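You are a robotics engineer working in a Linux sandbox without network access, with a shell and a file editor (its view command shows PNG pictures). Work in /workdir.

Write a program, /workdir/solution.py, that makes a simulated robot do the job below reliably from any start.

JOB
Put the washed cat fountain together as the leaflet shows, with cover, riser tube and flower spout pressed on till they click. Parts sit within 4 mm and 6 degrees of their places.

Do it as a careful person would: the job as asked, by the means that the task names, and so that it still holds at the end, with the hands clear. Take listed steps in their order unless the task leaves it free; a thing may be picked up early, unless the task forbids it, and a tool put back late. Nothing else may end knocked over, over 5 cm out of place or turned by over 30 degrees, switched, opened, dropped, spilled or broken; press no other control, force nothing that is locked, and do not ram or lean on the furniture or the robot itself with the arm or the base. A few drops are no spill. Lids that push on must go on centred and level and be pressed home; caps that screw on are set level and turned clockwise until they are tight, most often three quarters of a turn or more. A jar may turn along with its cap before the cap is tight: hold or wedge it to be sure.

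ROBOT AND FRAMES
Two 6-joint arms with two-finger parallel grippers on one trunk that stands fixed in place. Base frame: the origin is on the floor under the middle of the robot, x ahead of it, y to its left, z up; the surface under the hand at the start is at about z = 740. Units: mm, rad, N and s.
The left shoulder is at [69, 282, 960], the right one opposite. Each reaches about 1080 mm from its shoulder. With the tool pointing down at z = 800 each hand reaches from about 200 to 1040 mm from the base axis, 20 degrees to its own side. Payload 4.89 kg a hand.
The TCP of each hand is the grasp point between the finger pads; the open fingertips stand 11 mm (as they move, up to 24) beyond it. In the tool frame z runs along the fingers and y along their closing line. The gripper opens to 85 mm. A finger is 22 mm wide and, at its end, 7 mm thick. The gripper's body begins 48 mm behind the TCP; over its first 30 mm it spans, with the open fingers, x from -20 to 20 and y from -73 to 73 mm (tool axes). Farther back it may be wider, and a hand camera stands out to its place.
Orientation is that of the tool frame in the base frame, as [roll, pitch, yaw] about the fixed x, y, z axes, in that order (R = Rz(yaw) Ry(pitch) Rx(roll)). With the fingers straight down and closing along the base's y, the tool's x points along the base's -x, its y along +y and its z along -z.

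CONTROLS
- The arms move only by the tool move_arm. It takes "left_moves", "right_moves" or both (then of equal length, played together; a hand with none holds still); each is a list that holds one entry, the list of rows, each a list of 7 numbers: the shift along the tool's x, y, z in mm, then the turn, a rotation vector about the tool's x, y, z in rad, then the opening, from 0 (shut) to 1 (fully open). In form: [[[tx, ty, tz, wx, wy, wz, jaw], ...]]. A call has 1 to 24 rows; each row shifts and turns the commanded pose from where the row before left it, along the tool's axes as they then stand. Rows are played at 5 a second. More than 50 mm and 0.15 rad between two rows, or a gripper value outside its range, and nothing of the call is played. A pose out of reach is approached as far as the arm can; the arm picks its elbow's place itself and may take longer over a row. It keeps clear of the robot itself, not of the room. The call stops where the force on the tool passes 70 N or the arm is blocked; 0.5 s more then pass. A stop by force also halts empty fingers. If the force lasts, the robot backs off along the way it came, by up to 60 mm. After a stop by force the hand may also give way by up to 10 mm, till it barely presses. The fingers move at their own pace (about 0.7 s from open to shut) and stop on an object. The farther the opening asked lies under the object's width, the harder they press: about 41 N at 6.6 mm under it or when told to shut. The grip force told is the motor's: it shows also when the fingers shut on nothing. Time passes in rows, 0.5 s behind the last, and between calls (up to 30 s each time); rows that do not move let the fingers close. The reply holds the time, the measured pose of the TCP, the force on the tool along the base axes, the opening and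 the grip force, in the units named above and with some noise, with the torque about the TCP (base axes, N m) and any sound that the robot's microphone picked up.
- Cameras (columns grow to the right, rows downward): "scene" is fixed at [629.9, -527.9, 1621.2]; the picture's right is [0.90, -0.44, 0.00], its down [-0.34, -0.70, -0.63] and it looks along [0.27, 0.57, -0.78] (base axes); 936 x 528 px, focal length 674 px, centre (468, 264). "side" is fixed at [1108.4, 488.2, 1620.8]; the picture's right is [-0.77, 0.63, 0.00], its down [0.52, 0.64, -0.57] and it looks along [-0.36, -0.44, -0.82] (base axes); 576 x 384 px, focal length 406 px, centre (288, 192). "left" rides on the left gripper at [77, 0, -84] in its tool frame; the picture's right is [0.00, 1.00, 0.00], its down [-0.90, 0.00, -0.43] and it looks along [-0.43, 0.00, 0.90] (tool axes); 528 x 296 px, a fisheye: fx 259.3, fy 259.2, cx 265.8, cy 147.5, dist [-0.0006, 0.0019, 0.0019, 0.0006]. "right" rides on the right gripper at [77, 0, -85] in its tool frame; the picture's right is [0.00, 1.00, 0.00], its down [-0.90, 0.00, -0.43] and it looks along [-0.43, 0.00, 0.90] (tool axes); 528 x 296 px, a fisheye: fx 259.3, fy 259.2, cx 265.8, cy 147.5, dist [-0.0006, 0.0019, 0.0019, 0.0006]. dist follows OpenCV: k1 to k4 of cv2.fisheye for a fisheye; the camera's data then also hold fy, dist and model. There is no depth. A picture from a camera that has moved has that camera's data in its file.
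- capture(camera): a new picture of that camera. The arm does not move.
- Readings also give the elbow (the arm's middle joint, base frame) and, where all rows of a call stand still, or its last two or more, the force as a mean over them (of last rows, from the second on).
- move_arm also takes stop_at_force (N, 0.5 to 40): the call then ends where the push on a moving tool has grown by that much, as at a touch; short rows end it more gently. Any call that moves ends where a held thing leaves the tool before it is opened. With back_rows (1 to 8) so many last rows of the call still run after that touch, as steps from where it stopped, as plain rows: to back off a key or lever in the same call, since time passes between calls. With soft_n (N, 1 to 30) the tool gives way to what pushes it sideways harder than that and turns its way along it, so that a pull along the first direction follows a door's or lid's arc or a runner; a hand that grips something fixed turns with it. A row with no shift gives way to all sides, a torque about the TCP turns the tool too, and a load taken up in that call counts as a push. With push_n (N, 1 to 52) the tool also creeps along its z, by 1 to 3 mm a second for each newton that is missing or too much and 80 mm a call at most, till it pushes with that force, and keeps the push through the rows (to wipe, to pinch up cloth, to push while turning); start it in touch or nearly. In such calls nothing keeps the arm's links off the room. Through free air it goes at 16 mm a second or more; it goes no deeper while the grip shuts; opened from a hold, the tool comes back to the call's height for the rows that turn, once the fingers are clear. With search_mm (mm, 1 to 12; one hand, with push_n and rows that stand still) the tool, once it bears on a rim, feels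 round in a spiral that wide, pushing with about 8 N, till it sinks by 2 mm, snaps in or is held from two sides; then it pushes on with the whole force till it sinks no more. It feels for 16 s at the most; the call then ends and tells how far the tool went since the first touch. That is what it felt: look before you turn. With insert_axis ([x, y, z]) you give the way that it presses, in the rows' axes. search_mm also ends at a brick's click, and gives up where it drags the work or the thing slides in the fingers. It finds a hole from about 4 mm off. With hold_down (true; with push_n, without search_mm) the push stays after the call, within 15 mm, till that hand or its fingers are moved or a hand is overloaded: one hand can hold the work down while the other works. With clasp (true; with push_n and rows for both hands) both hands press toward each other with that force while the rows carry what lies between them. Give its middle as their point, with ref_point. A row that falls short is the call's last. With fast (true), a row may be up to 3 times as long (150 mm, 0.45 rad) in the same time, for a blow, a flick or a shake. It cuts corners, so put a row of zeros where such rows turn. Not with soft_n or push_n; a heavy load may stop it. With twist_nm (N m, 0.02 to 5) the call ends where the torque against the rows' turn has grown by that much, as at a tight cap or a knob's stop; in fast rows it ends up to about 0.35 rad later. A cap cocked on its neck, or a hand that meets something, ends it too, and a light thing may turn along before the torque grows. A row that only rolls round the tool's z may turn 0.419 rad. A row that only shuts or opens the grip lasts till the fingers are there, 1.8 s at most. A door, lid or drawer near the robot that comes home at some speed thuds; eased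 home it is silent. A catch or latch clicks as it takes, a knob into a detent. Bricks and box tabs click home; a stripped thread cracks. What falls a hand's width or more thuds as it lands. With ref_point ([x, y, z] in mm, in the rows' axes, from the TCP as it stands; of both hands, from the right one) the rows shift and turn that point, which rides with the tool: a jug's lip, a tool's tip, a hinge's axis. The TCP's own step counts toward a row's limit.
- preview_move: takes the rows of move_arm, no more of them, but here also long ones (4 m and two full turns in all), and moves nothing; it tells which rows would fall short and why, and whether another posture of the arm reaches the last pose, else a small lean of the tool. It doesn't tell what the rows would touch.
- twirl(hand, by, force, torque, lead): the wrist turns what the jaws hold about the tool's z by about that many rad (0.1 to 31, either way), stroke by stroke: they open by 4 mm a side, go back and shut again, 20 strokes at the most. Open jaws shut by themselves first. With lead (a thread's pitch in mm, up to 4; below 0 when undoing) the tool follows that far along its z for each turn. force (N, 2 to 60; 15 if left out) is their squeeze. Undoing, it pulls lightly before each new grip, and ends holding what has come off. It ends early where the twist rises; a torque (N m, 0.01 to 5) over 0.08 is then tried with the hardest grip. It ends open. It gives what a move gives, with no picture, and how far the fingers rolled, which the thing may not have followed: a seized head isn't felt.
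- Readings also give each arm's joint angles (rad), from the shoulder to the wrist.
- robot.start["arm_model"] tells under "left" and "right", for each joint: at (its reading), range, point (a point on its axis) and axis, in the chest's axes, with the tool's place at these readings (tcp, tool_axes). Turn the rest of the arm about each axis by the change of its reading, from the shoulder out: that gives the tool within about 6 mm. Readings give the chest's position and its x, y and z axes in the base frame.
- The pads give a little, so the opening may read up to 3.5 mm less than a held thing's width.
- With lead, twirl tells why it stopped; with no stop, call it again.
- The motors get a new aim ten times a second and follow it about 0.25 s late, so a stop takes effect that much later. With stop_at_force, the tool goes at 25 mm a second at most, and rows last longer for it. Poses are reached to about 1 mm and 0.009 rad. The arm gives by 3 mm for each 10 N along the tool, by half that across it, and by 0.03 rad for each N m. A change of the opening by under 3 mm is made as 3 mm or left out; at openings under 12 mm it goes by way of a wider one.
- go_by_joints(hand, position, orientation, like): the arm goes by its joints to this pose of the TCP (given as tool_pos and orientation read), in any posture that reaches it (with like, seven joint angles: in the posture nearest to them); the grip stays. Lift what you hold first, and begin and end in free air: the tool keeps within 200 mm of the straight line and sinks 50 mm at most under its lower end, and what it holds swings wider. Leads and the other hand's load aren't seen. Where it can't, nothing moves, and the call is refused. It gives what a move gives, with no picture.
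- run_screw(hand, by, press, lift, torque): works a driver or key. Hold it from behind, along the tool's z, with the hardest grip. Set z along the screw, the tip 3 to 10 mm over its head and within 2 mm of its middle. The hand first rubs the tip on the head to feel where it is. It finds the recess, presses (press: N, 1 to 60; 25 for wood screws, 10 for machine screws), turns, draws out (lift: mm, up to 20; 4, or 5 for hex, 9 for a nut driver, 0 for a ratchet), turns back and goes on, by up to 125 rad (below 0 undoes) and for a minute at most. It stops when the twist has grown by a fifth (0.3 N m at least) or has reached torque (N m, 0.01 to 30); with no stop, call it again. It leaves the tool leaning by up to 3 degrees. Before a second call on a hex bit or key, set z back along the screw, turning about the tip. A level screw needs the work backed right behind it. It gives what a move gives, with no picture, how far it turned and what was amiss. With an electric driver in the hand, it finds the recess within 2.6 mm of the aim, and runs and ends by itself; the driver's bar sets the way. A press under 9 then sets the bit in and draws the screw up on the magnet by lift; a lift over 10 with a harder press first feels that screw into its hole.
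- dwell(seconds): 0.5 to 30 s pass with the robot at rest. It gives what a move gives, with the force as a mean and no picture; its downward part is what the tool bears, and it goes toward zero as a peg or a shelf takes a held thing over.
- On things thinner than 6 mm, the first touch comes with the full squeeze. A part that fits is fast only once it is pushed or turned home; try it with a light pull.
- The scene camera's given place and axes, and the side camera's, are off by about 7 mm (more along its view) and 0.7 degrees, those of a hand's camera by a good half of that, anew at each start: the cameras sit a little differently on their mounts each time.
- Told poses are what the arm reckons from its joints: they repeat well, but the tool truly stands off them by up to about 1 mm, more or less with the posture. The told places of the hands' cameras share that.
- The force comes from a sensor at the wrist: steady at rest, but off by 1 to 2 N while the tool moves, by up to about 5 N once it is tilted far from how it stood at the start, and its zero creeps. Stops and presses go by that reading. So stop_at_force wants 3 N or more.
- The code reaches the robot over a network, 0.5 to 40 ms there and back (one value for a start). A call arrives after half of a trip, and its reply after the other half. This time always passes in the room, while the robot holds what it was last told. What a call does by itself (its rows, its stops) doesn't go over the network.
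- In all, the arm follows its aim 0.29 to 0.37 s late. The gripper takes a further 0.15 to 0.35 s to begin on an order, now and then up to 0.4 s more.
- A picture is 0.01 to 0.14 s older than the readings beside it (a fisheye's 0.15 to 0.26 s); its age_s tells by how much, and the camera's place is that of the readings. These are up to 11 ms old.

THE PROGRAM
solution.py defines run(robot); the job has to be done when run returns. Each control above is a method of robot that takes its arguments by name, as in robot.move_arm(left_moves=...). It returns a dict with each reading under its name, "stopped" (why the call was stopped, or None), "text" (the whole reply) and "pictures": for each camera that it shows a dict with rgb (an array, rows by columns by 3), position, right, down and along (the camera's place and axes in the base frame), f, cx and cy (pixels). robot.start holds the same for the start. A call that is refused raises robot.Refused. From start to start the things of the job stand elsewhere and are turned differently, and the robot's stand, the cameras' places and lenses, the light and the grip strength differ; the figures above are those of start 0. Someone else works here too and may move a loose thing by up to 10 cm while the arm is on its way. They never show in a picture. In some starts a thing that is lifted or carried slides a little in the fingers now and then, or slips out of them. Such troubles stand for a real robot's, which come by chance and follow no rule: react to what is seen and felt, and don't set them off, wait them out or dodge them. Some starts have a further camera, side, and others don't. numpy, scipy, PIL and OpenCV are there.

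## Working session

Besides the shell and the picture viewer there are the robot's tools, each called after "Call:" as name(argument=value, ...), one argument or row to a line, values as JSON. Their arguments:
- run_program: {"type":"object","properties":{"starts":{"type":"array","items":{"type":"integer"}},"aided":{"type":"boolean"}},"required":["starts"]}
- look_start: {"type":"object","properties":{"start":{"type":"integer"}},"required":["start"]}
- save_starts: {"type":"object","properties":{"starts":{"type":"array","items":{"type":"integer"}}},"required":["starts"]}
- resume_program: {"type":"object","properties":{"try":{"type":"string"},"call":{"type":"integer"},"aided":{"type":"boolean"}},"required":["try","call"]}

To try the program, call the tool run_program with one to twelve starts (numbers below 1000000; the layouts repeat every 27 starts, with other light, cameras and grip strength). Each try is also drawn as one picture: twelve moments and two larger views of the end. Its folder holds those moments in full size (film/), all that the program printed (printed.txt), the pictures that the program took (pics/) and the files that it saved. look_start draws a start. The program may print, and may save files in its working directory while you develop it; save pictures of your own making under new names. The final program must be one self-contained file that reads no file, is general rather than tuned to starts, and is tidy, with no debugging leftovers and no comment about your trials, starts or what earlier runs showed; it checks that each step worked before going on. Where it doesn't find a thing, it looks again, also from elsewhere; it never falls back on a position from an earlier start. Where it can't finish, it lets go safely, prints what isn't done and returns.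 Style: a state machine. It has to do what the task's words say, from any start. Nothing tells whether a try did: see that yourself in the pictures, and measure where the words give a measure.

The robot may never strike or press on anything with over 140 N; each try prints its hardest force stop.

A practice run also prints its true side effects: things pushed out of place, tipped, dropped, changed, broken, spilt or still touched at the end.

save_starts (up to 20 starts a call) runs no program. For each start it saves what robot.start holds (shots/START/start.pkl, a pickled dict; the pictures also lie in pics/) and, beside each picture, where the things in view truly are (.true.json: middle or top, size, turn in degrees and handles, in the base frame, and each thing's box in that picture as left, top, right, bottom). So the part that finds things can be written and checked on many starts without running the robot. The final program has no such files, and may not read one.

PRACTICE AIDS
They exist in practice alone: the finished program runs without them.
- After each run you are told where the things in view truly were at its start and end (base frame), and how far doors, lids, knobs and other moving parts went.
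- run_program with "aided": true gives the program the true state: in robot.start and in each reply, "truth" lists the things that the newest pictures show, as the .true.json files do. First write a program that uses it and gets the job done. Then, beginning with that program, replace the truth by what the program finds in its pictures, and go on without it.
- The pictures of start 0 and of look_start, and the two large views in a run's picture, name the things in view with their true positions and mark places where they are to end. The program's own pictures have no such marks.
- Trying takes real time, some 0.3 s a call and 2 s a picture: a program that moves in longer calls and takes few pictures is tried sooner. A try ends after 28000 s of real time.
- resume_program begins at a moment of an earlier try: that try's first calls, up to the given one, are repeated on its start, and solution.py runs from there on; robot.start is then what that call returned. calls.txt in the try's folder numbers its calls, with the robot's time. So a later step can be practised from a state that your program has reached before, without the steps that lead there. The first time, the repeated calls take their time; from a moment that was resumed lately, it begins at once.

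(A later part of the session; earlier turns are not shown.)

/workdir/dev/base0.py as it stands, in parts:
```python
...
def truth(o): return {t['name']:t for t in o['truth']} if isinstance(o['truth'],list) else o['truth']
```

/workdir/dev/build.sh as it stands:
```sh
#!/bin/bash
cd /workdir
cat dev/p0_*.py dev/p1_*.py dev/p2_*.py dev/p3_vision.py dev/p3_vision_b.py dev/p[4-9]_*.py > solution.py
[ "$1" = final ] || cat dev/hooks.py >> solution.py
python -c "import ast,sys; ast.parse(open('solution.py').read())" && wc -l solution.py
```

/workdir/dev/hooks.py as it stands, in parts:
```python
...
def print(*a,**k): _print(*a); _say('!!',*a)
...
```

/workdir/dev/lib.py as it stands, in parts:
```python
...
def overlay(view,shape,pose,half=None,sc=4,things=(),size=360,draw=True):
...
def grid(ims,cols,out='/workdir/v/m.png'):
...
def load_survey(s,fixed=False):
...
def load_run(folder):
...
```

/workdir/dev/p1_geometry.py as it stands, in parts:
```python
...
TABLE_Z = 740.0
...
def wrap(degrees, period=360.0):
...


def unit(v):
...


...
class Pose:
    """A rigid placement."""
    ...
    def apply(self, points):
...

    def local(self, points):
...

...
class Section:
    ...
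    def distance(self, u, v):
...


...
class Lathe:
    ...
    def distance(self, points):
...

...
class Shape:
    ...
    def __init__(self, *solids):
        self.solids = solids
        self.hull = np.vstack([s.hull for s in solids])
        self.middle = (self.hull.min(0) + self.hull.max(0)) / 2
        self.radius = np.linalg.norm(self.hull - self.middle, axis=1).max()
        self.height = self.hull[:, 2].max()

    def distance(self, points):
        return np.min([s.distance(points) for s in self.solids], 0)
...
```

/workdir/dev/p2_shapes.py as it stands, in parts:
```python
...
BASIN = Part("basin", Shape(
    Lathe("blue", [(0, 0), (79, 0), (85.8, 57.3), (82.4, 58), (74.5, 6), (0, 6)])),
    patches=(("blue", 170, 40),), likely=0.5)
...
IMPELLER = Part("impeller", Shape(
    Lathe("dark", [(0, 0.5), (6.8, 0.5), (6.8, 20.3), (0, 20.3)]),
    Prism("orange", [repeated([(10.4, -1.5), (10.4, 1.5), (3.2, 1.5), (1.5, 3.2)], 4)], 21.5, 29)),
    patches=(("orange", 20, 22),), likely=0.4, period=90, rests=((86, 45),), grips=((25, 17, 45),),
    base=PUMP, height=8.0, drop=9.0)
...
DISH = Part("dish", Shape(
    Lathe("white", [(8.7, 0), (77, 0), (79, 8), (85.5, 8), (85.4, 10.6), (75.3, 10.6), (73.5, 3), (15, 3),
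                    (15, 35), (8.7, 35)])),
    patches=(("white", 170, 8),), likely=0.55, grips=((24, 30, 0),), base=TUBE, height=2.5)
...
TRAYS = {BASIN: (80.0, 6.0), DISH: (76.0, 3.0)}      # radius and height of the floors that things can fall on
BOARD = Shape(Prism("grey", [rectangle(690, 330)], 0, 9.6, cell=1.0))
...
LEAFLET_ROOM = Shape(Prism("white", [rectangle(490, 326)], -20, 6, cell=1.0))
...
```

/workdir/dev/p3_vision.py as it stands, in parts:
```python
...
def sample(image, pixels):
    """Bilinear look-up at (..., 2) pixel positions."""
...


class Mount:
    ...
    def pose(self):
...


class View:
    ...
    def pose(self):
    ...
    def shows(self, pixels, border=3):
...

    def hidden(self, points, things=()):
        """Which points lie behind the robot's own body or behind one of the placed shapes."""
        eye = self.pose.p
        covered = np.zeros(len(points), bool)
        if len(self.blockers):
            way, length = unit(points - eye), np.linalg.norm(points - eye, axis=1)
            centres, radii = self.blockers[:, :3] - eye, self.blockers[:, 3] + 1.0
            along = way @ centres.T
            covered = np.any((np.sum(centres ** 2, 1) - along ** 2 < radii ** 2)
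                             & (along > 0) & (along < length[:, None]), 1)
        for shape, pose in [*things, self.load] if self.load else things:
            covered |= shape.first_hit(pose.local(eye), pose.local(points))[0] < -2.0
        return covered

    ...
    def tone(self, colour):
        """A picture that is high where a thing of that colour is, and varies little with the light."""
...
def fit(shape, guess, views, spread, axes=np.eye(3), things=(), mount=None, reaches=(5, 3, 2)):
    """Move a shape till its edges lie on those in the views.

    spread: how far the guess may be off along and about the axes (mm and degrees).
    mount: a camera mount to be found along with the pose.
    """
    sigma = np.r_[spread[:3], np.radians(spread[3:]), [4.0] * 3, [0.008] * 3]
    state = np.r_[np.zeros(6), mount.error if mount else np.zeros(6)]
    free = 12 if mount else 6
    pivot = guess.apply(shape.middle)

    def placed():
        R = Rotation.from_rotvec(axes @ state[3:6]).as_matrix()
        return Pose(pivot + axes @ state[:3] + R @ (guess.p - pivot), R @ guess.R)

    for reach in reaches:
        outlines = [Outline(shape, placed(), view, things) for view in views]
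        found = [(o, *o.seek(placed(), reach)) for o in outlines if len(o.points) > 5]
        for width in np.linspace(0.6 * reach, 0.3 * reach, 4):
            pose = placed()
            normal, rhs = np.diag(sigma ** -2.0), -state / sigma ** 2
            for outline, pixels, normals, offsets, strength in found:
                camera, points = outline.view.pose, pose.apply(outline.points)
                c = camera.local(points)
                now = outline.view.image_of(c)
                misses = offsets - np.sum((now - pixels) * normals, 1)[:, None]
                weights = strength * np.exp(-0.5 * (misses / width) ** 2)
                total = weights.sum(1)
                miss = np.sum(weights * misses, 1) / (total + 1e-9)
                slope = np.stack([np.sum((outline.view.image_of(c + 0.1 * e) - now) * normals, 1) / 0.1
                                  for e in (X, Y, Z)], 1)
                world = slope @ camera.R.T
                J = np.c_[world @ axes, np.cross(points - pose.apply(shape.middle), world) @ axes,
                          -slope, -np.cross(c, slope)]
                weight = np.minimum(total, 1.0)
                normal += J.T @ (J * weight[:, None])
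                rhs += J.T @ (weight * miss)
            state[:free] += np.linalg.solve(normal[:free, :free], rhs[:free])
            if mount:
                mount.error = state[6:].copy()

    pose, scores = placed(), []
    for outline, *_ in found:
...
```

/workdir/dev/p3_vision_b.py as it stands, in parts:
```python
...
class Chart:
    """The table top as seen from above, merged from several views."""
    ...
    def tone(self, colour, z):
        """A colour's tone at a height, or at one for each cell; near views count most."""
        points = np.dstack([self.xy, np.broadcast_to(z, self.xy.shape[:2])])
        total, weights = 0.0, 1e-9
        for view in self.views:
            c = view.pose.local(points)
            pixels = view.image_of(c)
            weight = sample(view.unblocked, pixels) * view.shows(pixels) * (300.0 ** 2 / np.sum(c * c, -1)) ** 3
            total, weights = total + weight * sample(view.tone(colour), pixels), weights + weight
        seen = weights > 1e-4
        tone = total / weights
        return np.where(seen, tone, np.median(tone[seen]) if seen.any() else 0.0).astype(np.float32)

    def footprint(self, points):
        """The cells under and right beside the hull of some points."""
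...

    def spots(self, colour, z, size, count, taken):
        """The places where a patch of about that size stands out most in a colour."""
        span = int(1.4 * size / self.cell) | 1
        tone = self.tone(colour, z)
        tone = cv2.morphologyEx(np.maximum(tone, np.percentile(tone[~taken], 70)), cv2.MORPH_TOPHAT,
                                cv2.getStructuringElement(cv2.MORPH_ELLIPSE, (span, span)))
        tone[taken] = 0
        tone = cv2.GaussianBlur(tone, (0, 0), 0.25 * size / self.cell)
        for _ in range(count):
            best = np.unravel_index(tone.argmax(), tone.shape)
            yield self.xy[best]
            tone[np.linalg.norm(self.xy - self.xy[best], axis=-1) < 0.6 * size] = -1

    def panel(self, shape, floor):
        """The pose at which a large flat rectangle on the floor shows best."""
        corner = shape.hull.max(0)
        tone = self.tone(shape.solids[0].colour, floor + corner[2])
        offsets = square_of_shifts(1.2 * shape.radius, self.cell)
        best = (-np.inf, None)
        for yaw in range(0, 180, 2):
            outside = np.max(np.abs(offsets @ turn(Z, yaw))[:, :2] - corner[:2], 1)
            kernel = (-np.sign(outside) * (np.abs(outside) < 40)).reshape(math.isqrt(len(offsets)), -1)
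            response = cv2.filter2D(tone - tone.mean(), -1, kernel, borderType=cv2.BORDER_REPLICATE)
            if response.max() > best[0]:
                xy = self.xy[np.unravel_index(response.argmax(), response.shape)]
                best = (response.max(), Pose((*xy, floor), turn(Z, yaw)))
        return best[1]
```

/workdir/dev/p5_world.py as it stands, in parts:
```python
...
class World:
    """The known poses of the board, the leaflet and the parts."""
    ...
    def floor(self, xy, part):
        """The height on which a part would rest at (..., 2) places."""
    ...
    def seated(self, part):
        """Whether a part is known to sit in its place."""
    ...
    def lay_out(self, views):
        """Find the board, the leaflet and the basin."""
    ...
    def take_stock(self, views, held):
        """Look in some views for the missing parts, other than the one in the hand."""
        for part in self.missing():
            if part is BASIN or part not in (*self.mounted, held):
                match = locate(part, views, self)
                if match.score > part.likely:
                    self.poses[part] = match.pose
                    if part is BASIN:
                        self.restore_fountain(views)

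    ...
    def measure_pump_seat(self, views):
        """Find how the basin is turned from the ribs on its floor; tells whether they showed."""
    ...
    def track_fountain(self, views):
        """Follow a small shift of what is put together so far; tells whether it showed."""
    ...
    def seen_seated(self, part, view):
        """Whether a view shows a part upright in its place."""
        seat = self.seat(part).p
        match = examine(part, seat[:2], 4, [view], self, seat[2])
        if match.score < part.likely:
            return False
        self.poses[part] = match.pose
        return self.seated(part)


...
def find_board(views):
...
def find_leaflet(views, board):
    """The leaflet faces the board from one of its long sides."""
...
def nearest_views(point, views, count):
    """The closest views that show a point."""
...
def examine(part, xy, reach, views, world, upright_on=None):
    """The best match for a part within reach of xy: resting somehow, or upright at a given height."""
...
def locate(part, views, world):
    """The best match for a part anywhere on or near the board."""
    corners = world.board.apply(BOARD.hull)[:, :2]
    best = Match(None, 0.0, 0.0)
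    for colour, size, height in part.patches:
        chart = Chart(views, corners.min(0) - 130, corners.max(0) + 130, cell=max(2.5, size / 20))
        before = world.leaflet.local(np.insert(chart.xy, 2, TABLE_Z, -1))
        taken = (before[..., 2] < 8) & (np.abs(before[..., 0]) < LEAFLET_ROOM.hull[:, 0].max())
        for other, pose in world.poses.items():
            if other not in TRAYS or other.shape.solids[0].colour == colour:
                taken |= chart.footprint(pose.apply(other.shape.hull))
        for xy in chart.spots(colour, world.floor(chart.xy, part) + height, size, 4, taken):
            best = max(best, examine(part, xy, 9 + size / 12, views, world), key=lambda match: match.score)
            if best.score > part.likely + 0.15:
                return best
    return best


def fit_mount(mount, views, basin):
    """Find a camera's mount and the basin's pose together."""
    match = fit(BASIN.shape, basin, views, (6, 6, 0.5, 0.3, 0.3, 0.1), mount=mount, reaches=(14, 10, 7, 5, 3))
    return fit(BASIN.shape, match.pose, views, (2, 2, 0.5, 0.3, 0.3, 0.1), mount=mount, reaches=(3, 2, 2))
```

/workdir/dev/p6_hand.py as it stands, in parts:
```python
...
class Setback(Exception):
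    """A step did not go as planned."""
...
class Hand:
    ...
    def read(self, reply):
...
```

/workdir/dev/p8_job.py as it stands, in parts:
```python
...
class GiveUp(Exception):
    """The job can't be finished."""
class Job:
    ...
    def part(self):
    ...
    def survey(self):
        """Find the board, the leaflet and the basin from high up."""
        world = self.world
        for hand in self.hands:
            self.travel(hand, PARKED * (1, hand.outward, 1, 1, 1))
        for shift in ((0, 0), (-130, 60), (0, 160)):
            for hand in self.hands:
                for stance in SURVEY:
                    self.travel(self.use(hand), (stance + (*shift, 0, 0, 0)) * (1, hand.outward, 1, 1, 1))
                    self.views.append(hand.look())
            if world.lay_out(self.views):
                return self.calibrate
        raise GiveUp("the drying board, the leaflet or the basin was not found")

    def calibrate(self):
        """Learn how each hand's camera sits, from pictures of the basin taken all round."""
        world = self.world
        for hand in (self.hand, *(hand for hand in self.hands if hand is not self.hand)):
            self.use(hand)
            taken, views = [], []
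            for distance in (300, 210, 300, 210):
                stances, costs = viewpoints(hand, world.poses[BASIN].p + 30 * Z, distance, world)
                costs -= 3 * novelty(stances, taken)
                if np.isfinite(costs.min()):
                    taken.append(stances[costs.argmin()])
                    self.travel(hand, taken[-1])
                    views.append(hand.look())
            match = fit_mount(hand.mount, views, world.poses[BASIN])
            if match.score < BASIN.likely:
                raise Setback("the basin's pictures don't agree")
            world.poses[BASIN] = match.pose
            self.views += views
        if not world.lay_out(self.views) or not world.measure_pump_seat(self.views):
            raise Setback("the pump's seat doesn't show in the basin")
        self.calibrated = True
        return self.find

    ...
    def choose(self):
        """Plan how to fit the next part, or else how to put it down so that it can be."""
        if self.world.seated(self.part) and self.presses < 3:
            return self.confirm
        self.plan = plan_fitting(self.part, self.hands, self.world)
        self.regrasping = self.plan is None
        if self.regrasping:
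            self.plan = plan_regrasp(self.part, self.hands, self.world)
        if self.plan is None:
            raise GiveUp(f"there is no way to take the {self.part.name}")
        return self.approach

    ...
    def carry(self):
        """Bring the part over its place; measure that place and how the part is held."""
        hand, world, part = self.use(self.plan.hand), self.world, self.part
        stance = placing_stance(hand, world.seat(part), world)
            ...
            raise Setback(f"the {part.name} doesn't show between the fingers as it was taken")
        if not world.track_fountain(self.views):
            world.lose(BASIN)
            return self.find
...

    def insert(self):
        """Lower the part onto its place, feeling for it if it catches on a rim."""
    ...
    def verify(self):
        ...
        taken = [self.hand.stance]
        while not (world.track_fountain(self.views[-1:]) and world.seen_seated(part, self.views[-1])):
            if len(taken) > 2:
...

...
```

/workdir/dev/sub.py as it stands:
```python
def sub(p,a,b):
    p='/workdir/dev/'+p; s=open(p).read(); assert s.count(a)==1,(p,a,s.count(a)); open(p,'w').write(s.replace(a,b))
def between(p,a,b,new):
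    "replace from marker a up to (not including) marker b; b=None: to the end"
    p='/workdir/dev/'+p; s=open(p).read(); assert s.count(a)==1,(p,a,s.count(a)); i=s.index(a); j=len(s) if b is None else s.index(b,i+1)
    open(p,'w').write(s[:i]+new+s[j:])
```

View /workdir/v/m.png

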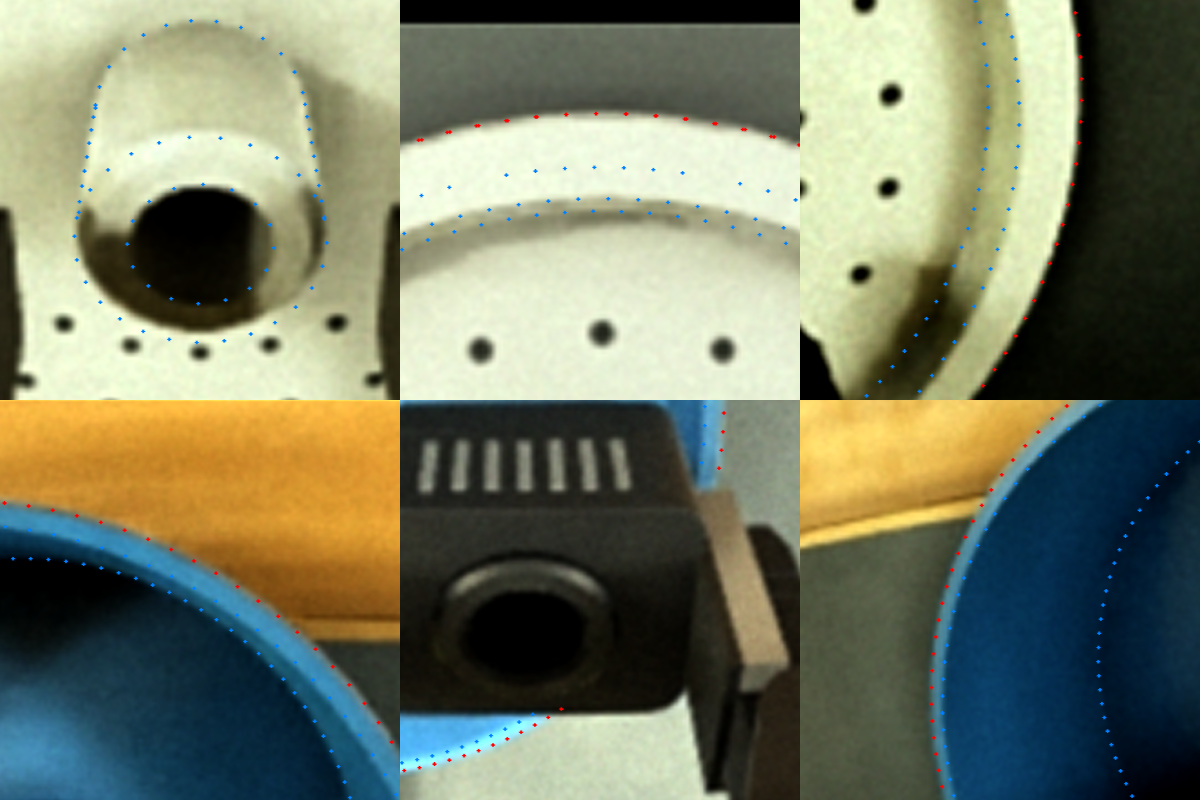

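```bash
cd /workdir && python - <<'EOF'
exec(open('/workdir/dev/sub.py').read())
sub('p2_shapes.py',"(15, 35), (8.7, 35)","(15, 33.5), (13.8, 35), (8.7, 35)")
sub('p3_vision.py',"weight = np.minimum(total, 1.0)","weight = np.minimum(total, 1.0) * np.where(outline.contrasts, 1.0, 0.2)")
sub('p3_vision.py','''    def hidden(self''','''    def looks_down_on(self, points):
        return unit(self.pose.p - points)[..., 2] > 0.45

    def hidden(self''')
sub('p3_vision_b.py','''            weight = sample(view.unblocked, pixels) * view.shows(pixels) * (300.0 ** 2 / np.sum(c * c, -1)) ** 3
''','''            weight = sample(view.unblocked, pixels) * (300.0 ** 2 / np.sum(c * c, -1)) ** 3
            weight *= view.shows(pixels) & view.looks_down_on(points)
''')
sub('p3_vision_b.py','''        best = (-np.inf, None)
''','''        inland = np.minimum(self.xy - self.xy[0, 0], self.xy[-1, -1] - self.xy).min(-1) > 0.7 * shape.radius
        best = (-np.inf, None)
''')
sub('p3_vision_b.py',"borderType=cv2.BORDER_REPLICATE)\n","borderType=cv2.BORDER_REPLICATE) * inland\n")
sub('p5_world.py','''            best = max(best, examine(part, xy, 9 + size / 12, views, world), key=lambda match: match.score)
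''','''            above = [view for view in views if view.looks_down_on(np.r_[xy, TABLE_Z])]
            best = max(best, examine(part, xy, 9 + size / 12, above, world), key=lambda match: match.score)
''')
between('p5_world.py','def fit_mount(',None,'''def fit_mount(mount, views, world):
    """Find a camera's mount and the basin's place together."""
    xy = world.poses[BASIN].p[:2]
    guess = Pose((*xy, world.floor(xy, BASIN)))
    return fit(BASIN.shape, guess, views, (6, 6, 0.05, 0.3, 0.3, 0.1), mount=mount, reaches=(14, 10, 7, 5, 3, 2, 2))
''')
sub('p5_world.py','''            if part is BASIN or part not in (*self.mounted, held):
                match''','''            if part is BASIN or part not in (*self.mounted, held):
                if part.base is self.mounted[-1] and part.base in self.poses and self.seen_seated(part, views[-1]):
                    continue
                match''')
sub('p5_world.py','''        if match.score < part.likely:
            return False
        self.poses[part] = match.pose
        return self.seated(part)''','''        if match.score > part.likely:
            self.poses[part] = match.pose
        return match.score > part.likely and self.seated(part)''')
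sub('p8_job.py',"fit_mount(hand.mount, views, world.poses[BASIN])","fit_mount(hand.mount, views, world)")
sub('p8_job.py','''        world = self.world
        for hand in (self.hand, *(hand''','''        world, from_above = self.world, list(self.views)
        for hand in (self.hand, *(hand''')
sub('p8_job.py','''        if not world.lay_out(self.views) or not world.measure_pump_seat(self.views):''','''        world.lay_out(from_above)
        if not world.measure_pump_seat(self.views):''')
sub('p8_job.py','''            raise GiveUp(f"there is no way to take''','''            raise Setback(f"there is no way to take''')
sub('p8_job.py','''        while not (world.track_fountain(self.views[-1:]) and world.seen_seated(part, self.views[-1])):''','''        world.track_fountain(self.views)
        while not world.seen_seated(part, self.views[-1]):''')
EOF
cat dev/t_find.py | head -40
cat > dev/t_a.py <<'EOF'
exec(open('/workdir/dev/lib.py').read())
for r in ('015_start2','015_start0','015_start6','015_start3','015_start1'):
    vs,d=load_run(r)
    for v in vs: v.mount.error[:]=0
    w=World(); print(r,w.lay_out(vs[:6]),w.board.p)
    for sel in (vs[6:10],vs[10:14]):
        m=fit_mount(sel[0].mount,sel,w); w.poses[BASIN]=m.pose; print('   ',sel[0].mount.error[:3],'%.2f'%m.score,m.pose.p-vs[10].truth['fountain basin']['centre'])
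    print('   ',w.lay_out(vs[:6]),w.board.p,w.measure_pump_seat(vs[:14]),wrap(w.poses[BASIN].yaw-vs[10].truth['fountain basin']['yaw'],180))
    for l in [l for l in d['log'] if l[1]=='dish' and l[3]==12][:2]:
        v=vs[l[4][0]]; t=v.truth['drinking dish']['centre']
        m=examine(DISH,l[2],12,[v],w)
        print('  ',v.n,'%.2f'%l[6],'now: %.2f'%m.score,m.pose.p-(*t[:2],749.6),'%.1f'%m.pose.tilt)
EOF
python dev/t_a.py
```

```text
exec(open('/workdir/dev/lib.py').read())
for s in (map(int,sys.argv[1:]) if len(sys.argv)>1 else range(27)):
    vs,T,M=load_survey(s); t0=time.time()
    b=T['drying board']; B=Pose([*b['centre'][:2],740],turn(Z,b['yaw']))
    for c in ('left','right'):
        for it in range(2): fit(BOARD,B,[v for v in vs if v.mount is M[c]],[.1,.1,.1,.01,.01,.3],mount=M[c],reaches=(8,4,3))
    w=World(); w.board=find_board(vs).pose; w.leaflet=find_leaflet(vs,w.board).pose; out=[]
    for part in PLAINEST_FIRST:
        m=locate(part,vs,w); t=T[TN[part]]; w.poses[part]=m.pose
        err=np.linalg.norm(m.pose.apply(part.shape.middle)[:2]-t['centre'][:2]); dy=wrap(m.pose.yaw-t['yaw'],part.period) if part.period and not t['tilt'] else 0
        out.append('%s %.0f e%.0f%s'%(part.name[:3],m.score*100,err,'!!' if err>6 else '?' if abs(m.pose.tilt-t['tilt'])>20 else 'y%.0f'%dy if abs(dy)>6 else ''))
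    print(s,' '.join(out),'t%.0f'%(time.time()-t0),flush=True)
015_start2 True [853.74 -58.87 739.95]
    [ 0.21 -2.26 -3.8 ] 0.94 [ -0.06  -0.81 -29.4 ]
    [ 0.29  3.72 -0.92] 0.98 [  0.22  -0.53 -29.4 ]
    True [853.37 -57.02 740.04] True -0.6879256088992634
   36 0.89 now: 0.87 [ 0.59 -0.75  0.06] 0.2
   37 0.35 now: 0.43 [ 0.98 -0.62 -0.  ] 0.3
015_start0 True [858.8   53.75 740.03]
    [-5.79 -1.23  1.02] 0.94 [ -0.04   0.84 -29.4 ]
    [ 1.67  0.71 -1.14] 0.97 [  0.19   1.02 -29.4 ]
    True [859.99  52.05 740.13] True 0.7738555794689432
   41 0.36 now: 0.94 [-0.03  1.26 -0.06] 0.2
   45 0.31 now: 0.55 [-0.18  0.18  0.  ] 0.3
015_start6 True [869.71  31.44 740.08]
    [-0.46 -1.62  3.87] 0.90 [ -0.21   0.92 -29.4 ]
    [ 2.31  3.19 -1.59] 0.91 [ -0.21   0.12 -29.4 ]
    True [869.86  32.07 739.98] True 0.35263106205911754
   54 0.38 now: 0.53 [ 1.16  0.56 -0.04] 0.2
   58 0.60 now: 0.87 [-0.05  0.42  0.04] 0.1
015_start3 True [827.61 -25.72 740.05]
    [ 1.22 -3.72 -2.02] 0.97 [  0.97  -0.8  -29.4 ]
    [ 2.64  2.15 -7.06] 0.92 [  0.32  -0.11 -29.4 ]
    True [828.24 -17.34 740.1 ] True 0.38470842423515705
   38 0.98 now: 0.98 [ 0.17 -0.54  0.07] 0.3
   39 0.10 now: 0.06 [-70.44  29.24  -0.02] 0.0
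015_start1 True [855.25   0.48 739.95]
    [-0.72  1.2  -3.89] 0.94 [ -0.4    0.14 -29.4 ]
    [-0.95 -2.11  0.51] 0.94 [ -0.71  -0.04 -29.4 ]
    True [858.82  -3.34 740.22] True 0.04835662091051063
```

```bash
cd /workdir && python - <<'EOF'
exec(open('/workdir/dev/sub.py').read())
sub('p1_geometry.py',"        self.height = self.hull[:, 2].max()\n","        self.height = self.hull[:, 2].max()\n        self.round = all(isinstance(s, Lathe) for s in solids)\n")
sub('p3_vision.py','''    free = 12 if mount else 6
''','''    spin = np.r_[0, 0, 0, guess.axis @ axes, np.zeros(6)] * shape.round
    prior = np.diag(sigma ** -2.0) + 1e7 * np.outer(spin, spin)
    free = 12 if mount else 6
''')
sub('p3_vision.py',"normal, rhs = np.diag(sigma ** -2.0), -state / sigma ** 2","normal, rhs = prior.copy(), -prior @ state")
EOF
python dev/t_a.py | grep now; (python dev/t_find.py 0 1 2 3 4 5 6 7 8 9 10 11 12 > v/f1.txt 2>&1 &  python dev/t_find.py 13 14 15 16 17 18 19 20 21 22 23 24 25 26 > v/f2.txt 2>&1; wait); cat v/f1.txt v/f2.txt
```

```text
   36 0.89 now: 0.97 [-0.11 -0.79  0.91] 0.3
   37 0.35 now: 1.00 [-0.14 -0.73  1.  ] 0.5
   41 0.36 now: 0.98 [-0.5   1.13  0.66] 0.4
   45 0.31 now: 0.96 [0.33 1.22 1.01] 0.5
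   54 0.38 now: 0.97 [0.03 0.63 1.28] 0.5
   58 0.60 now: 0.97 [0.28 1.02 0.77] 0.4
   38 0.98 now: 0.98 [ 0.08 -0.54  0.22] 0.3
   39 0.10 now: 0.10 [-69.88  28.92  -0.14] 0.1
0 bas 78 e1 dis 100 e3 flo 86 e2 cov 95 e1 imp 67 e2 pum 71 e2 fil 63 e0 ris 100 e3 t7
1 bas 84 e1 dis 99 e2 flo 83 e3 cov 86 e2 imp 83 e3 pum 76 e2 fil 68 e0 ris 95 e3 t7
2 bas 94 e0 dis 100 e1 flo 81 e4 cov 90 e2 imp 73 e2 pum 72 e1 fil 68 e1 ris 93 e2 t7
3 bas 86 e1 dis 99 e2 flo 72 e2 cov 90 e1 imp 65 e1 pum 78 e1 fil 67 e0 ris 99 e1 t7
4 bas 91 e2 dis 99 e3 flo 86 e1 cov 90 e1 imp 76 e1 pum 80 e2 fil 70 e1 ris 96 e1 t8
5 bas 74 e2 dis 99 e3 flo 72 e2 cov 85 e2 imp 61 e2 pum 76 e1 fil 66 e1 ris 99 e2 t9
6 bas 97 e1 dis 98 e1 flo 87 e0 cov 89 e1 imp 48 e1 pum 67 e1 fil 66 e0 ris 96 e1 t10
7 bas 86 e1 dis 100 e2 flo 90 e4 cov 96 e1 imp 78 e3 pum 73 e2 fil 72 e1 ris 87 e1 t8
8 bas 79 e1 dis 99 e2 flo 70 e3 cov 93 e3 imp 70 e3 pum 81 e1 fil 62 e0 ris 100 e3 t7
9 bas 83 e1 dis 98 e2 flo 83 e1 cov 87 e0 imp 73 e2 pum 72 e2 fil 69 e1 ris 73 e2 t11
10 bas 91 e1 dis 99 e2 flo 79 e3 cov 92 e1 imp 39 e859!! pum 72 e1 fil 64 e1 ris 98 e3 t7
11 bas 91 e1 dis 98 e2 flo 84 e2 cov 86 e1 imp 46 e2y-9 pum 73 e1 fil 66 e1 ris 99 e2 t7
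12 bas 86 e1 dis 99 e1 flo 87 e2 cov 91 e1 imp 57 e1 pum 67 e1 fil 65 e1 ris 89 e1 t6
13 bas 95 e1 dis 99 e2 flo 88 e1 cov 91 e0 imp 70 e1 pum 83 e1 fil 66 e1 ris 94 e1 t7
14 bas 95 e1 dis 98 e2 flo 68 e1 cov 91 e1 imp 61 e2 pum 79 e0 fil 71 e1 ris 98 e2 t8
15 bas 97 e1 dis 100 e0 flo 86 e3 cov 93 e2 imp 70 e3 pum 68 e2 fil 63 e1 ris 95 e2 t7
16 bas 85 e1 dis 100 e1 flo 82 e4 cov 72 e3 imp 70 e3 pum 67 e2 fil 64 e1 ris 92 e3 t7
17 bas 97 e1 dis 99 e2 flo 87 e2 cov 91 e1 imp 67 e2 pum 74 e1 fil 63 e0 ris 92 e0 t6
18 bas 78 e1 dis 99 e1 flo 85 e3 cov 88 e2 imp 76 e2 pum 78 e2 fil 66 e2 ris 99 e3 t7
19 bas 86 e0 dis 99 e1 flo 86 e3 cov 94 e2 imp 71 e2 pum 79 e0 fil 67 e1 ris 93 e2 t8
20 bas 90 e1 dis 91 e2 flo 84 e1 cov 92 e1 imp 68 e1 pum 70 e0 fil 66 e0 ris 97 e0 t6
21 bas 72 e1 dis 92 e1 flo 84 e4 cov 97 e2 imp 75 e2 pum 75 e3 fil 77 e3 ris 99 e2 t8
22 bas 63 e1 dis 99 e3 flo 68 e3 cov 89 e1 imp 65 e1 pum 79 e1 fil 59 e1 ris 83 e1 t10
23 bas 86 e0 dis 98 e1 flo 86 e3 cov 99 e2 imp 73 e2 pum 75 e2 fil 74 e1 ris 97 e2 t8
24 bas 77 e1 dis 98 e2 flo 80 e2 cov 96 e1 imp 57 e2 pum 81 e1 fil 66 e1 ris 86 e1 t8
25 bas 83 e1 dis 97 e1 flo 78 e1 cov 93 e1 imp 77 e3 pum 71 e1 fil 70 e1 ris 96 e1 t8
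26 bas 84 e1 dis 98 e2 flo 79 e1 cov 92 e0 imp 58 e1 pum 67 e1 fil 70 e1 ris 98 e1 t8
```

```bash
cd /workdir && cat > dev/t_a.py <<'EOF'
exec(open('/workdir/dev/lib.py').read())
vs,T,M=load_survey(10); t=T['pump impeller']; print(t['centre'],t['tilt'])
w=World(); w.board=find_board(vs).pose; w.leaflet=find_leaflet(vs,w.board).pose
m=examine(IMPELLER,np.array(t['centre'][:2]),10,vs,w); print(m.score,m.pose.p)
corners = w.board.apply(BOARD.hull)[:, :2]
ch=Chart(vs,corners.min(0)-130,corners.max(0)+130,cell=2.5); tone=ch.tone('orange',w.floor(ch.xy,IMPELLER)+22)
print(list(ch.spots('orange',w.floor(ch.xy,IMPELLER)+22,20,6,np.zeros(tone.shape,bool))))
grid([cv2.cvtColor(np.clip(tone*200+50,0,255).astype(np.uint8),cv2.COLOR_GRAY2BGR)]+[overlay(v,IMPELLER.shape,m.pose,size=240,half=30) for v in nearest_views(m.pose.p,vs,2)],3)
EOF
python dev/t_a.py; dev/build.sh
```

```text
[724.0, 196.0, 765.0] 0
0.6401941052396343 [725.59 204.78 749.09]
[array([1168.91, -522.4 ]), array([1156.41, -524.9 ]), array([1101.41,  -72.4 ]), array([1051.41, -282.4 ]), array([948.91, 247.6 ]), array([1146.41, -532.4 ])]
1721 solution.py
```

View /workdir/v/m.png

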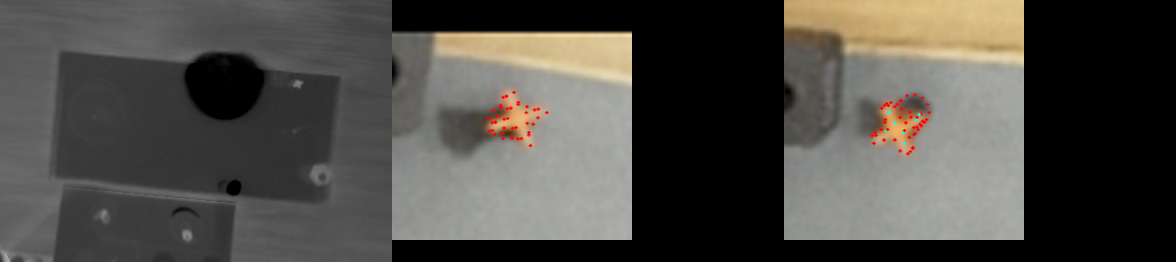

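```bash
cd /workdir && python - <<'EOF'
exec(open('/workdir/dev/sub.py').read())
sub('p3_vision_b.py','''    def spots(self, colour, z, size, count, taken):
        """The places where a patch of about that size stands out most in a colour."""''','''    def spots(self, colour, z, size, count, chance):
        """The places where a patch of about that size stands out most in a colour, weighted by a chance."""''')
sub('p3_vision_b.py',"tone[~taken], 70","tone[chance > 0], 70")
sub('p3_vision_b.py','''        tone[taken] = 0
        tone = cv2.GaussianBlur(tone, (0, 0)''','''        tone = cv2.GaussianBlur(tone * chance, (0, 0)''')
between('p5_world.py',"        before = world.leaflet.local(","            above = [",'''        cells = np.insert(chart.xy, 2, TABLE_Z, -1)
        chance = np.interp(BOARD.distance(world.board.local(cells)), (0, 60, 160), (1.0, 0.8, 0.3))
        before = world.leaflet.local(cells)
        chance[(before[..., 2] < 8) & (np.abs(before[..., 0]) < LEAFLET_ROOM.hull[:, 0].max())] = 0
        for other, pose in world.poses.items():
            if other not in TRAYS or other.shape.solids[0].colour == colour:
                chance[chart.footprint(pose.apply(other.shape.hull))] = 0
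        for xy in chart.spots(colour, world.floor(chart.xy, part) + height, size, 5, chance):
''')
EOF
python dev/t_find.py 10 11 12 7 19; dev/build.sh
cat > dev/sum.py <<'EOF'
import sys,glob,re
for f in sorted(glob.glob(f'/workdir/runs/{sys.argv[1]}_*/log.txt'),key=lambda f:int(re.findall(r'start(\d+)',f)[0])):
    L=open(f).read().split('\n'); print(f.split('/')[3],L[-2][:60])
    for i,l in enumerate(L):
        if l.startswith('!!') and 'put together' not in l: print('   ',i+1,l[:110])
        elif 'LOSE' in l or 'REGRASP' in l or 'since the first' in l: print('   ',i+1,re.sub(r'.*since the first touch','search',l.strip())[:70])
EOF
```

```text
10 bas 91 e1 dis 99 e2 flo 79 e3 cov 92 e1 imp 58 e2 pum 72 e1 fil 64 e1 ris 98 e3 t8
11 bas 91 e1 dis 98 e2 flo 84 e2 cov 86 e1 imp 46 e2y-9 pum 73 e1 fil 66 e1 ris 99 e2 t10
12 bas 86 e1 dis 99 e1 flo 87 e2 cov 91 e1 imp 57 e1 pum 67 e1 fil 65 e1 ris 89 e1 t5
7 bas 86 e1 dis 100 e2 flo 90 e4 cov 96 e1 imp 78 e3 pum 73 e2 fil 72 e1 ris 87 e1 t5
19 bas 86 e0 dis 99 e1 flo 86 e3 cov 94 e2 imp 71 e2 pum 79 e0 fil 67 e1 ris 93 e2 t5
1722 solution.py
```

Call:
run_program(
  starts=[0,1,2,4,6,7,22,26],
  aided=true,
)

```text
start 0: the program ran to its end; ended at 519 s after 287 calls; force stops 0; side effects: spring spout is still touched; picture: runs/016_start0/film.png
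truly, at the start (base frame, mm): fountain basin middle [737.0, 46.0, 779.0], turned -94.0 degrees; fountain pump middle [695.0, 228.0, 764.0], turned 104.0 degrees; pump impeller middle [754.0, 377.0, 765.0], turned 30.0 degrees; drinking dish middle [898.0, -222.0, 767.0], turned 18.0 degrees; carbon filter ring middle [940.0, 98.0, 758.0], turned -138.0 degrees; impeller cover middle [875.0, 214.0, 762.0], turned -51.0 degrees; riser tube middle [753.0, 191.0, 758.0], turned 94.0 degrees; flower spout middle [956.0, 346.0, 763.0], turned 49.0 degrees
truly, at the end (base frame, mm): fountain basin middle [736.0, 46.0, 779.0], turned -93.0 degrees; fountain pump middle [736.0, 47.0, 771.0], turned 86.0 degrees; pump impeller middle [736.0, 47.0, 779.0], turned 13.0 degrees; drinking dish middle [735.0, 47.0, 817.0], turned 18.0 degrees; carbon filter ring middle [736.0, 47.0, 811.0], turned -136.0 degrees; impeller cover middle [736.0, 47.0, 795.0], turned -52.0 degrees; riser tube middle [736.0, 47.0, 827.0], turned -119.0 degrees; flower spout middle [501.0, 450.0, 1057.0], turned 67.0 degrees; tea towel middle [350.0, 794.0, 882.0], its own corners [[175.0, 894.0, 880.0], [177.0, 890.0, 882.0], [183.0, 892.0, 883.0], [188.0, 892.0, 886.0]], 27% lying open
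insert: the pump stays 5 mm over its place
grasp: the fingers shut to 52 mm on the flower spout
grasp: the fingers shut to 52 mm on the flower spout
grasp: the fingers shut to 52 mm on the flower spout
grasp: the fingers shut to 52 mm on the flower spout
grasp: the fingers shut to 52 mm on the flower spout
grasp: the fingers shut to 52 mm on the flower spout
grasp: the fingers shut to 52 mm on the flower spout
grasp: the fingers shut to 52 mm on the flower spout
Not fitted: flower spout

start 1: the program ran to its end; ended at 323 s after 161 calls; force stops 0; side effects: none; picture: runs/016_start1/film.png
truly, at the start (base frame, mm): fountain basin middle [728.0, -70.0, 779.0], turned -99.0 degrees; fountain pump middle [749.0, 158.0, 764.0], turned -80.0 degrees; pump impeller middle [790.0, 281.0, 765.0], turned -45.0 degrees; drinking dish middle [914.0, -278.0, 767.0], turned -92.0 degrees; carbon filter ring middle [979.0, -112.0, 758.0], turned -44.0 degrees; impeller cover middle [910.0, 102.0, 762.0], turned 103.0 degrees; riser tube middle [831.0, 246.0, 779.0], turned -88.0 degrees; flower spout middle [917.0, 331.0, 763.0], turned -105.0 degrees
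truly, at the end (base frame, mm): fountain basin middle [728.0, -70.0, 779.0], turned -99.0 degrees; fountain pump middle [728.0, -71.0, 770.0], turned -99.0 degrees; pump impeller middle [728.0, -70.0, 779.0], turned -45.0 degrees; drinking dish middle [914.0, -278.0, 767.0], turned -92.0 degrees; carbon filter ring middle [979.0, -112.0, 758.0], turned -44.0 degrees; impeller cover middle [728.0, -71.0, 795.0], turned 104.0 degrees; riser tube middle [693.0, -50.0, 780.0], turned -144.0 degrees; flower spout middle [917.0, 331.0, 763.0], turned -105.0 degrees; tea towel middle [386.0, 765.0, 882.0], its own corners [[216.0, 874.0, 880.0], [218.0, 870.0, 882.0], [225.0, 871.0, 883.0], [229.0, 871.0, 886.0]], 27% lying open
verify: the riser tube doesn't sit in its place
choose: there is no way to take the riser tube
choose: there is no way to take the riser tube
choose: there is no way to take the riser tube
choose: there is no way to take the riser tube
choose: there is no way to take the riser tube
choose: there is no way to take the riser tube
choose: there is no way to take the riser tube
Not fitted: riser tube, dish, filter ring, flower spout

start 2: the program ran to its end; ended at 523 s after 165 calls; force stops 0; side effects: none; picture: runs/016_start2/film.png
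truly, at the start (base frame, mm): fountain basin middle [742.0, -85.0, 779.0], turned -92.0 degrees; fountain pump middle [758.0, 67.0, 764.0], turned -105.0 degrees; pump impeller middle [762.0, 270.0, 765.0], turned -77.0 degrees; drinking dish middle [884.0, -298.0, 767.0], turned 2.0 degrees; carbon filter ring middle [891.0, -120.0, 758.0], turned -139.0 degrees; impeller cover middle [984.0, 92.0, 762.0], turned -51.0 degrees; riser tube middle [845.0, 195.0, 779.0], turned -92.0 degrees; flower spout middle [1013.0, 269.0, 763.0], turned 25.0 degrees
truly, at the end (base frame, mm): fountain basin middle [742.0, -85.0, 779.0], turned -92.0 degrees; fountain pump middle [828.0, 74.0, 764.0], turned -74.0 degrees; pump impeller middle [762.0, 270.0, 765.0], turned -77.0 degrees; drinking dish middle [884.0, -298.0, 767.0], turned 2.0 degrees; carbon filter ring middle [891.0, -120.0, 758.0], turned -139.0 degrees; impeller cover middle [984.0, 92.0, 762.0], turned -51.0 degrees; riser tube middle [845.0, 195.0, 779.0], turned -92.0 degrees; flower spout middle [1013.0, 269.0, 763.0], turned 25.0 degrees; tea towel middle [437.0, 744.0, 882.0], its own corners [[275.0, 864.0, 880.0], [276.0, 860.0, 882.0], [283.0, 860.0, 883.0], [287.0, 860.0, 886.0]], 27% lying open; ironing board middle [337.0, 746.0, 439.0], turned -2.0 degrees
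grasp: the pump left the fingers
approach: the pump keeps turning up elsewhere
approach: the pump keeps turning up elsewhere
approach: the pump keeps turning up elsewhere
approach: the pump keeps turning up elsewhere
approach: the pump keeps turning up elsewhere
choose: there is no way to take the pump
the pump was not found
Not fitted: pump, impeller, cover, riser tube, dish, filter ring, flower spout

start 4: the program ran to its end; ended at 549 s after 293 calls; force stops 0; side effects: spring spout is still touched; picture: runs/016_start4/film.png
truly, at the start (base frame, mm): fountain basin middle [715.0, -143.0, 779.0], turned -14.0 degrees; fountain pump middle [786.0, 43.0, 764.0], turned 105.0 degrees; pump impeller middle [823.0, 170.0, 765.0], turned 19.0 degrees; drinking dish middle [848.0, -388.0, 767.0], turned 178.0 degrees; carbon filter ring middle [911.0, -127.0, 758.0], turned -25.0 degrees; impeller cover middle [936.0, 23.0, 762.0], turned 108.0 degrees; riser tube middle [879.0, 118.0, 758.0], turned -75.0 degrees; flower spout middle [987.0, 148.0, 763.0], turned -128.0 degrees; drying board middle [832.0, -109.0, 749.0], turned -96.0 degrees
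truly, at the end (base frame, mm): fountain basin middle [715.0, -142.0, 779.0], turned -14.0 degrees; fountain pump middle [715.0, -143.0, 770.0], turned 165.0 degrees; pump impeller middle [715.0, -142.0, 779.0], turned 18.0 degrees; drinking dish middle [715.0, -142.0, 817.0], turned 171.0 degrees; carbon filter ring middle [714.0, -143.0, 811.0], turned -28.0 degrees; impeller cover middle [715.0, -143.0, 795.0], turned 111.0 degrees; riser tube middle [715.0, -143.0, 827.0], turned -38.0 degrees; flower spout middle [503.0, 450.0, 1056.0], turned -119.0 degrees; ironing board middle [370.0, 726.0, 439.0], turned -6.0 degrees
grasp: the fingers shut to 52 mm on the flower spout
grasp: the fingers shut to 52 mm on the flower spout
grasp: the fingers shut to 52 mm on the flower spout
grasp: the fingers shut to 52 mm on the flower spout
grasp: the fingers shut to 52 mm on the flower spout
grasp: the fingers shut to 52 mm on the flower spout
grasp: the fingers shut to 52 mm on the flower spout
grasp: the fingers shut to 52 mm on the flower spout
Not fitted: flower spout

start 6: the program ran to its end; ended at 360 s after 164 calls; force stops 0; side effects: spring riser is still touched; picture: runs/016_start6/film.png
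truly, at the start (base frame, mm): fountain basin middle [746.0, 29.0, 779.0], turned -15.0 degrees; fountain pump middle [732.0, 217.0, 764.0], turned 132.0 degrees; pump impeller middle [649.0, 247.0, 748.0], turned 131.0 degrees; drinking dish middle [897.0, -229.0, 767.0], turned 18.0 degrees; carbon filter ring middle [913.0, 177.0, 758.0], turned 97.0 degrees; impeller cover middle [971.0, -12.0, 762.0], turned 14.0 degrees; riser tube middle [831.0, 295.0, 758.0], turned -60.0 degrees; flower spout middle [895.0, 339.0, 763.0], turned 126.0 degrees
truly, at the end (base frame, mm): fountain basin middle [744.0, 27.0, 779.0], turned -15.0 degrees; fountain pump middle [744.0, 27.0, 770.0], turned 165.0 degrees; pump impeller middle [744.0, 27.0, 779.0], turned 84.0 degrees; drinking dish middle [897.0, -229.0, 767.0], turned 18.0 degrees; carbon filter ring middle [913.0, 177.0, 758.0], turned 97.0 degrees; impeller cover middle [744.0, 27.0, 795.0], turned 14.0 degrees; riser tube middle [746.0, 24.0, 851.0], turned 113.0 degrees; flower spout middle [895.0, 339.0, 763.0], turned 126.0 degrees; drying board middle [871.0, 32.0, 749.0], turned -85.0 degrees; cat fountain leaflet middle [1147.0, 57.0, 873.0], turned -85.0 degrees
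insert: the riser tube stays 4 mm over its place
insert: the riser tube stays 4 mm over its place
insert: the riser tube stays 7 mm over its place
there is no place to put the riser tube down
stop: there is no place to put the riser tube down
Not fitted: riser tube, dish, filter ring, flower spout

start 7: the program ran to its end; ended at 430 s after 194 calls; force stops 0; side effects: none; picture: runs/016_start7/film.png
truly, at the start (base frame, mm): fountain basin middle [803.0, -10.0, 779.0], turned -88.0 degrees; fountain pump middle [777.0, 167.0, 764.0], turned -86.0 degrees; pump impeller middle [805.0, 301.0, 765.0], turned 33.0 degrees; drinking dish middle [774.0, -231.0, 767.0], turned -111.0 degrees; carbon filter ring middle [940.0, 109.0, 758.0], turned 123.0 degrees; impeller cover middle [842.0, 156.0, 762.0], turned -88.0 degrees; riser tube middle [780.0, 111.0, 758.0], turned -57.0 degrees; flower spout middle [912.0, 355.0, 753.0], turned 114.0 degrees; drying board middle [868.0, -8.0, 749.0], turned -88.0 degrees
truly, at the end (base frame, mm): fountain basin middle [804.0, -10.0, 779.0], turned -88.0 degrees; fountain pump middle [804.0, -11.0, 770.0], turned -88.0 degrees; pump impeller middle [804.0, -11.0, 779.0], turned 34.0 degrees; drinking dish middle [774.0, -231.0, 767.0], turned -111.0 degrees; carbon filter ring middle [940.0, 109.0, 758.0], turned 123.0 degrees; impeller cover middle [804.0, -11.0, 795.0], turned -96.0 degrees; riser tube middle [804.0, -11.0, 827.0], turned 67.0 degrees; flower spout middle [912.0, 355.0, 753.0], turned 114.0 degrees; tea towel middle [387.0, 755.0, 882.0], its own corners [[216.0, 862.0, 880.0], [217.0, 858.0, 882.0], [224.0, 859.0, 883.0], [229.0, 859.0, 886.0]], 27% lying open
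grasp: the pump left the fingers
verify: the riser tube doesn't sit in its place
choose: there is no way to take the riser tube
choose: there is no way to take the riser tube
choose: there is no way to take the riser tube
choose: there is no way to take the riser tube
choose: there is no way to take the riser tube
choose: there is no way to take the riser tube
choose: there is no way to take the riser tube
Not fitted: riser tube, dish, filter ring, flower spout

start 22: the program ran to its end; ended at 536 s after 289 calls; force stops 0; side effects: spring spout is still touched; picture: runs/016_start22/film.png
truly, at the start (base frame, mm): fountain basin middle [875.0, -3.0, 779.0], turned 93.0 degrees; fountain pump middle [926.0, -214.0, 764.0], turned -65.0 degrees; pump impeller middle [891.0, -345.0, 765.0], turned 141.0 degrees; drinking dish middle [833.0, 263.0, 767.0], turned 136.0 degrees; carbon filter ring middle [707.0, -202.0, 758.0], turned -59.0 degrees; impeller cover middle [838.0, -170.0, 762.0], turned 93.0 degrees; riser tube middle [895.0, -160.0, 758.0], turned -33.0 degrees; flower spout middle [657.0, -286.0, 763.0], turned 101.0 degrees; cat fountain leaflet middle [533.0, -19.0, 873.0], turned 93.0 degrees; drying board middle [811.0, -6.0, 749.0], turned 93.0 degrees
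truly, at the end (base frame, mm): fountain basin middle [875.0, -4.0, 779.0], turned 93.0 degrees; fountain pump middle [875.0, -4.0, 770.0], turned -86.0 degrees; pump impeller middle [875.0, -4.0, 779.0], turned 140.0 degrees; drinking dish middle [875.0, -4.0, 817.0], turned 122.0 degrees; carbon filter ring middle [875.0, -4.0, 811.0], turned 24.0 degrees; impeller cover middle [875.0, -4.0, 795.0], turned 94.0 degrees; riser tube middle [875.0, -4.0, 827.0], turned 77.0 degrees; flower spout middle [503.0, -450.0, 1056.0], turned 0.0 degrees
grasp: the fingers shut to 52 mm on the flower spout
grasp: the fingers shut to 52 mm on the flower spout
grasp: the fingers shut to 52 mm on the flower spout
grasp: the fingers shut to 52 mm on the flower spout
grasp: the fingers shut to 52 mm on the flower spout
grasp: the fingers shut to 52 mm on the flower spout
grasp: the fingers shut to 52 mm on the flower spout
grasp: the fingers shut to 52 mm on the flower spout
Not fitted: flower spout

start 26: the program ran to its end; ended at 501 s after 275 calls; force stops 0; side effects: spring spout is still touched; picture: runs/016_start26/film.png
truly, at the start (base frame, mm): fountain basin middle [779.0, 77.0, 779.0], turned -87.0 degrees; fountain pump middle [711.0, 209.0, 764.0], turned 20.0 degrees; pump impeller middle [662.0, 390.0, 765.0], turned -168.0 degrees; drinking dish middle [867.0, -161.0, 767.0], turned 107.0 degrees; carbon filter ring middle [958.0, 213.0, 758.0], turned 10.0 degrees; impeller cover middle [964.0, 121.0, 762.0], turned -131.0 degrees; riser tube middle [828.0, 339.0, 758.0], turned 100.0 degrees; flower spout middle [853.0, 400.0, 763.0], turned 63.0 degrees; drying board middle [844.0, 81.0, 749.0], turned -87.0 degrees
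truly, at the end (base frame, mm): fountain basin middle [779.0, 77.0, 779.0], turned -87.0 degrees; fountain pump middle [779.0, 78.0, 770.0], turned 93.0 degrees; drinking dish middle [780.0, 78.0, 817.0], turned 107.0 degrees; carbon filter ring middle [780.0, 79.0, 811.0], turned -1.0 degrees; impeller cover middle [779.0, 78.0, 795.0], turned -131.0 degrees; riser tube middle [779.0, 78.0, 827.0], turned -117.0 degrees; flower spout middle [500.0, 450.0, 1054.0], turned 61.0 degrees
grasp: the fingers shut to 52 mm on the flower spout
grasp: the fingers shut to 52 mm on the flower spout
grasp: the fingers shut to 52 mm on the flower spout
grasp: the fingers shut to 52 mm on the flower spout
grasp: the fingers shut to 52 mm on the flower spout
grasp: the fingers shut to 52 mm on the flower spout
grasp: the fingers shut to 52 mm on the flower spout
grasp: the fingers shut to 52 mm on the flower spout
Not fitted: flower spout
```

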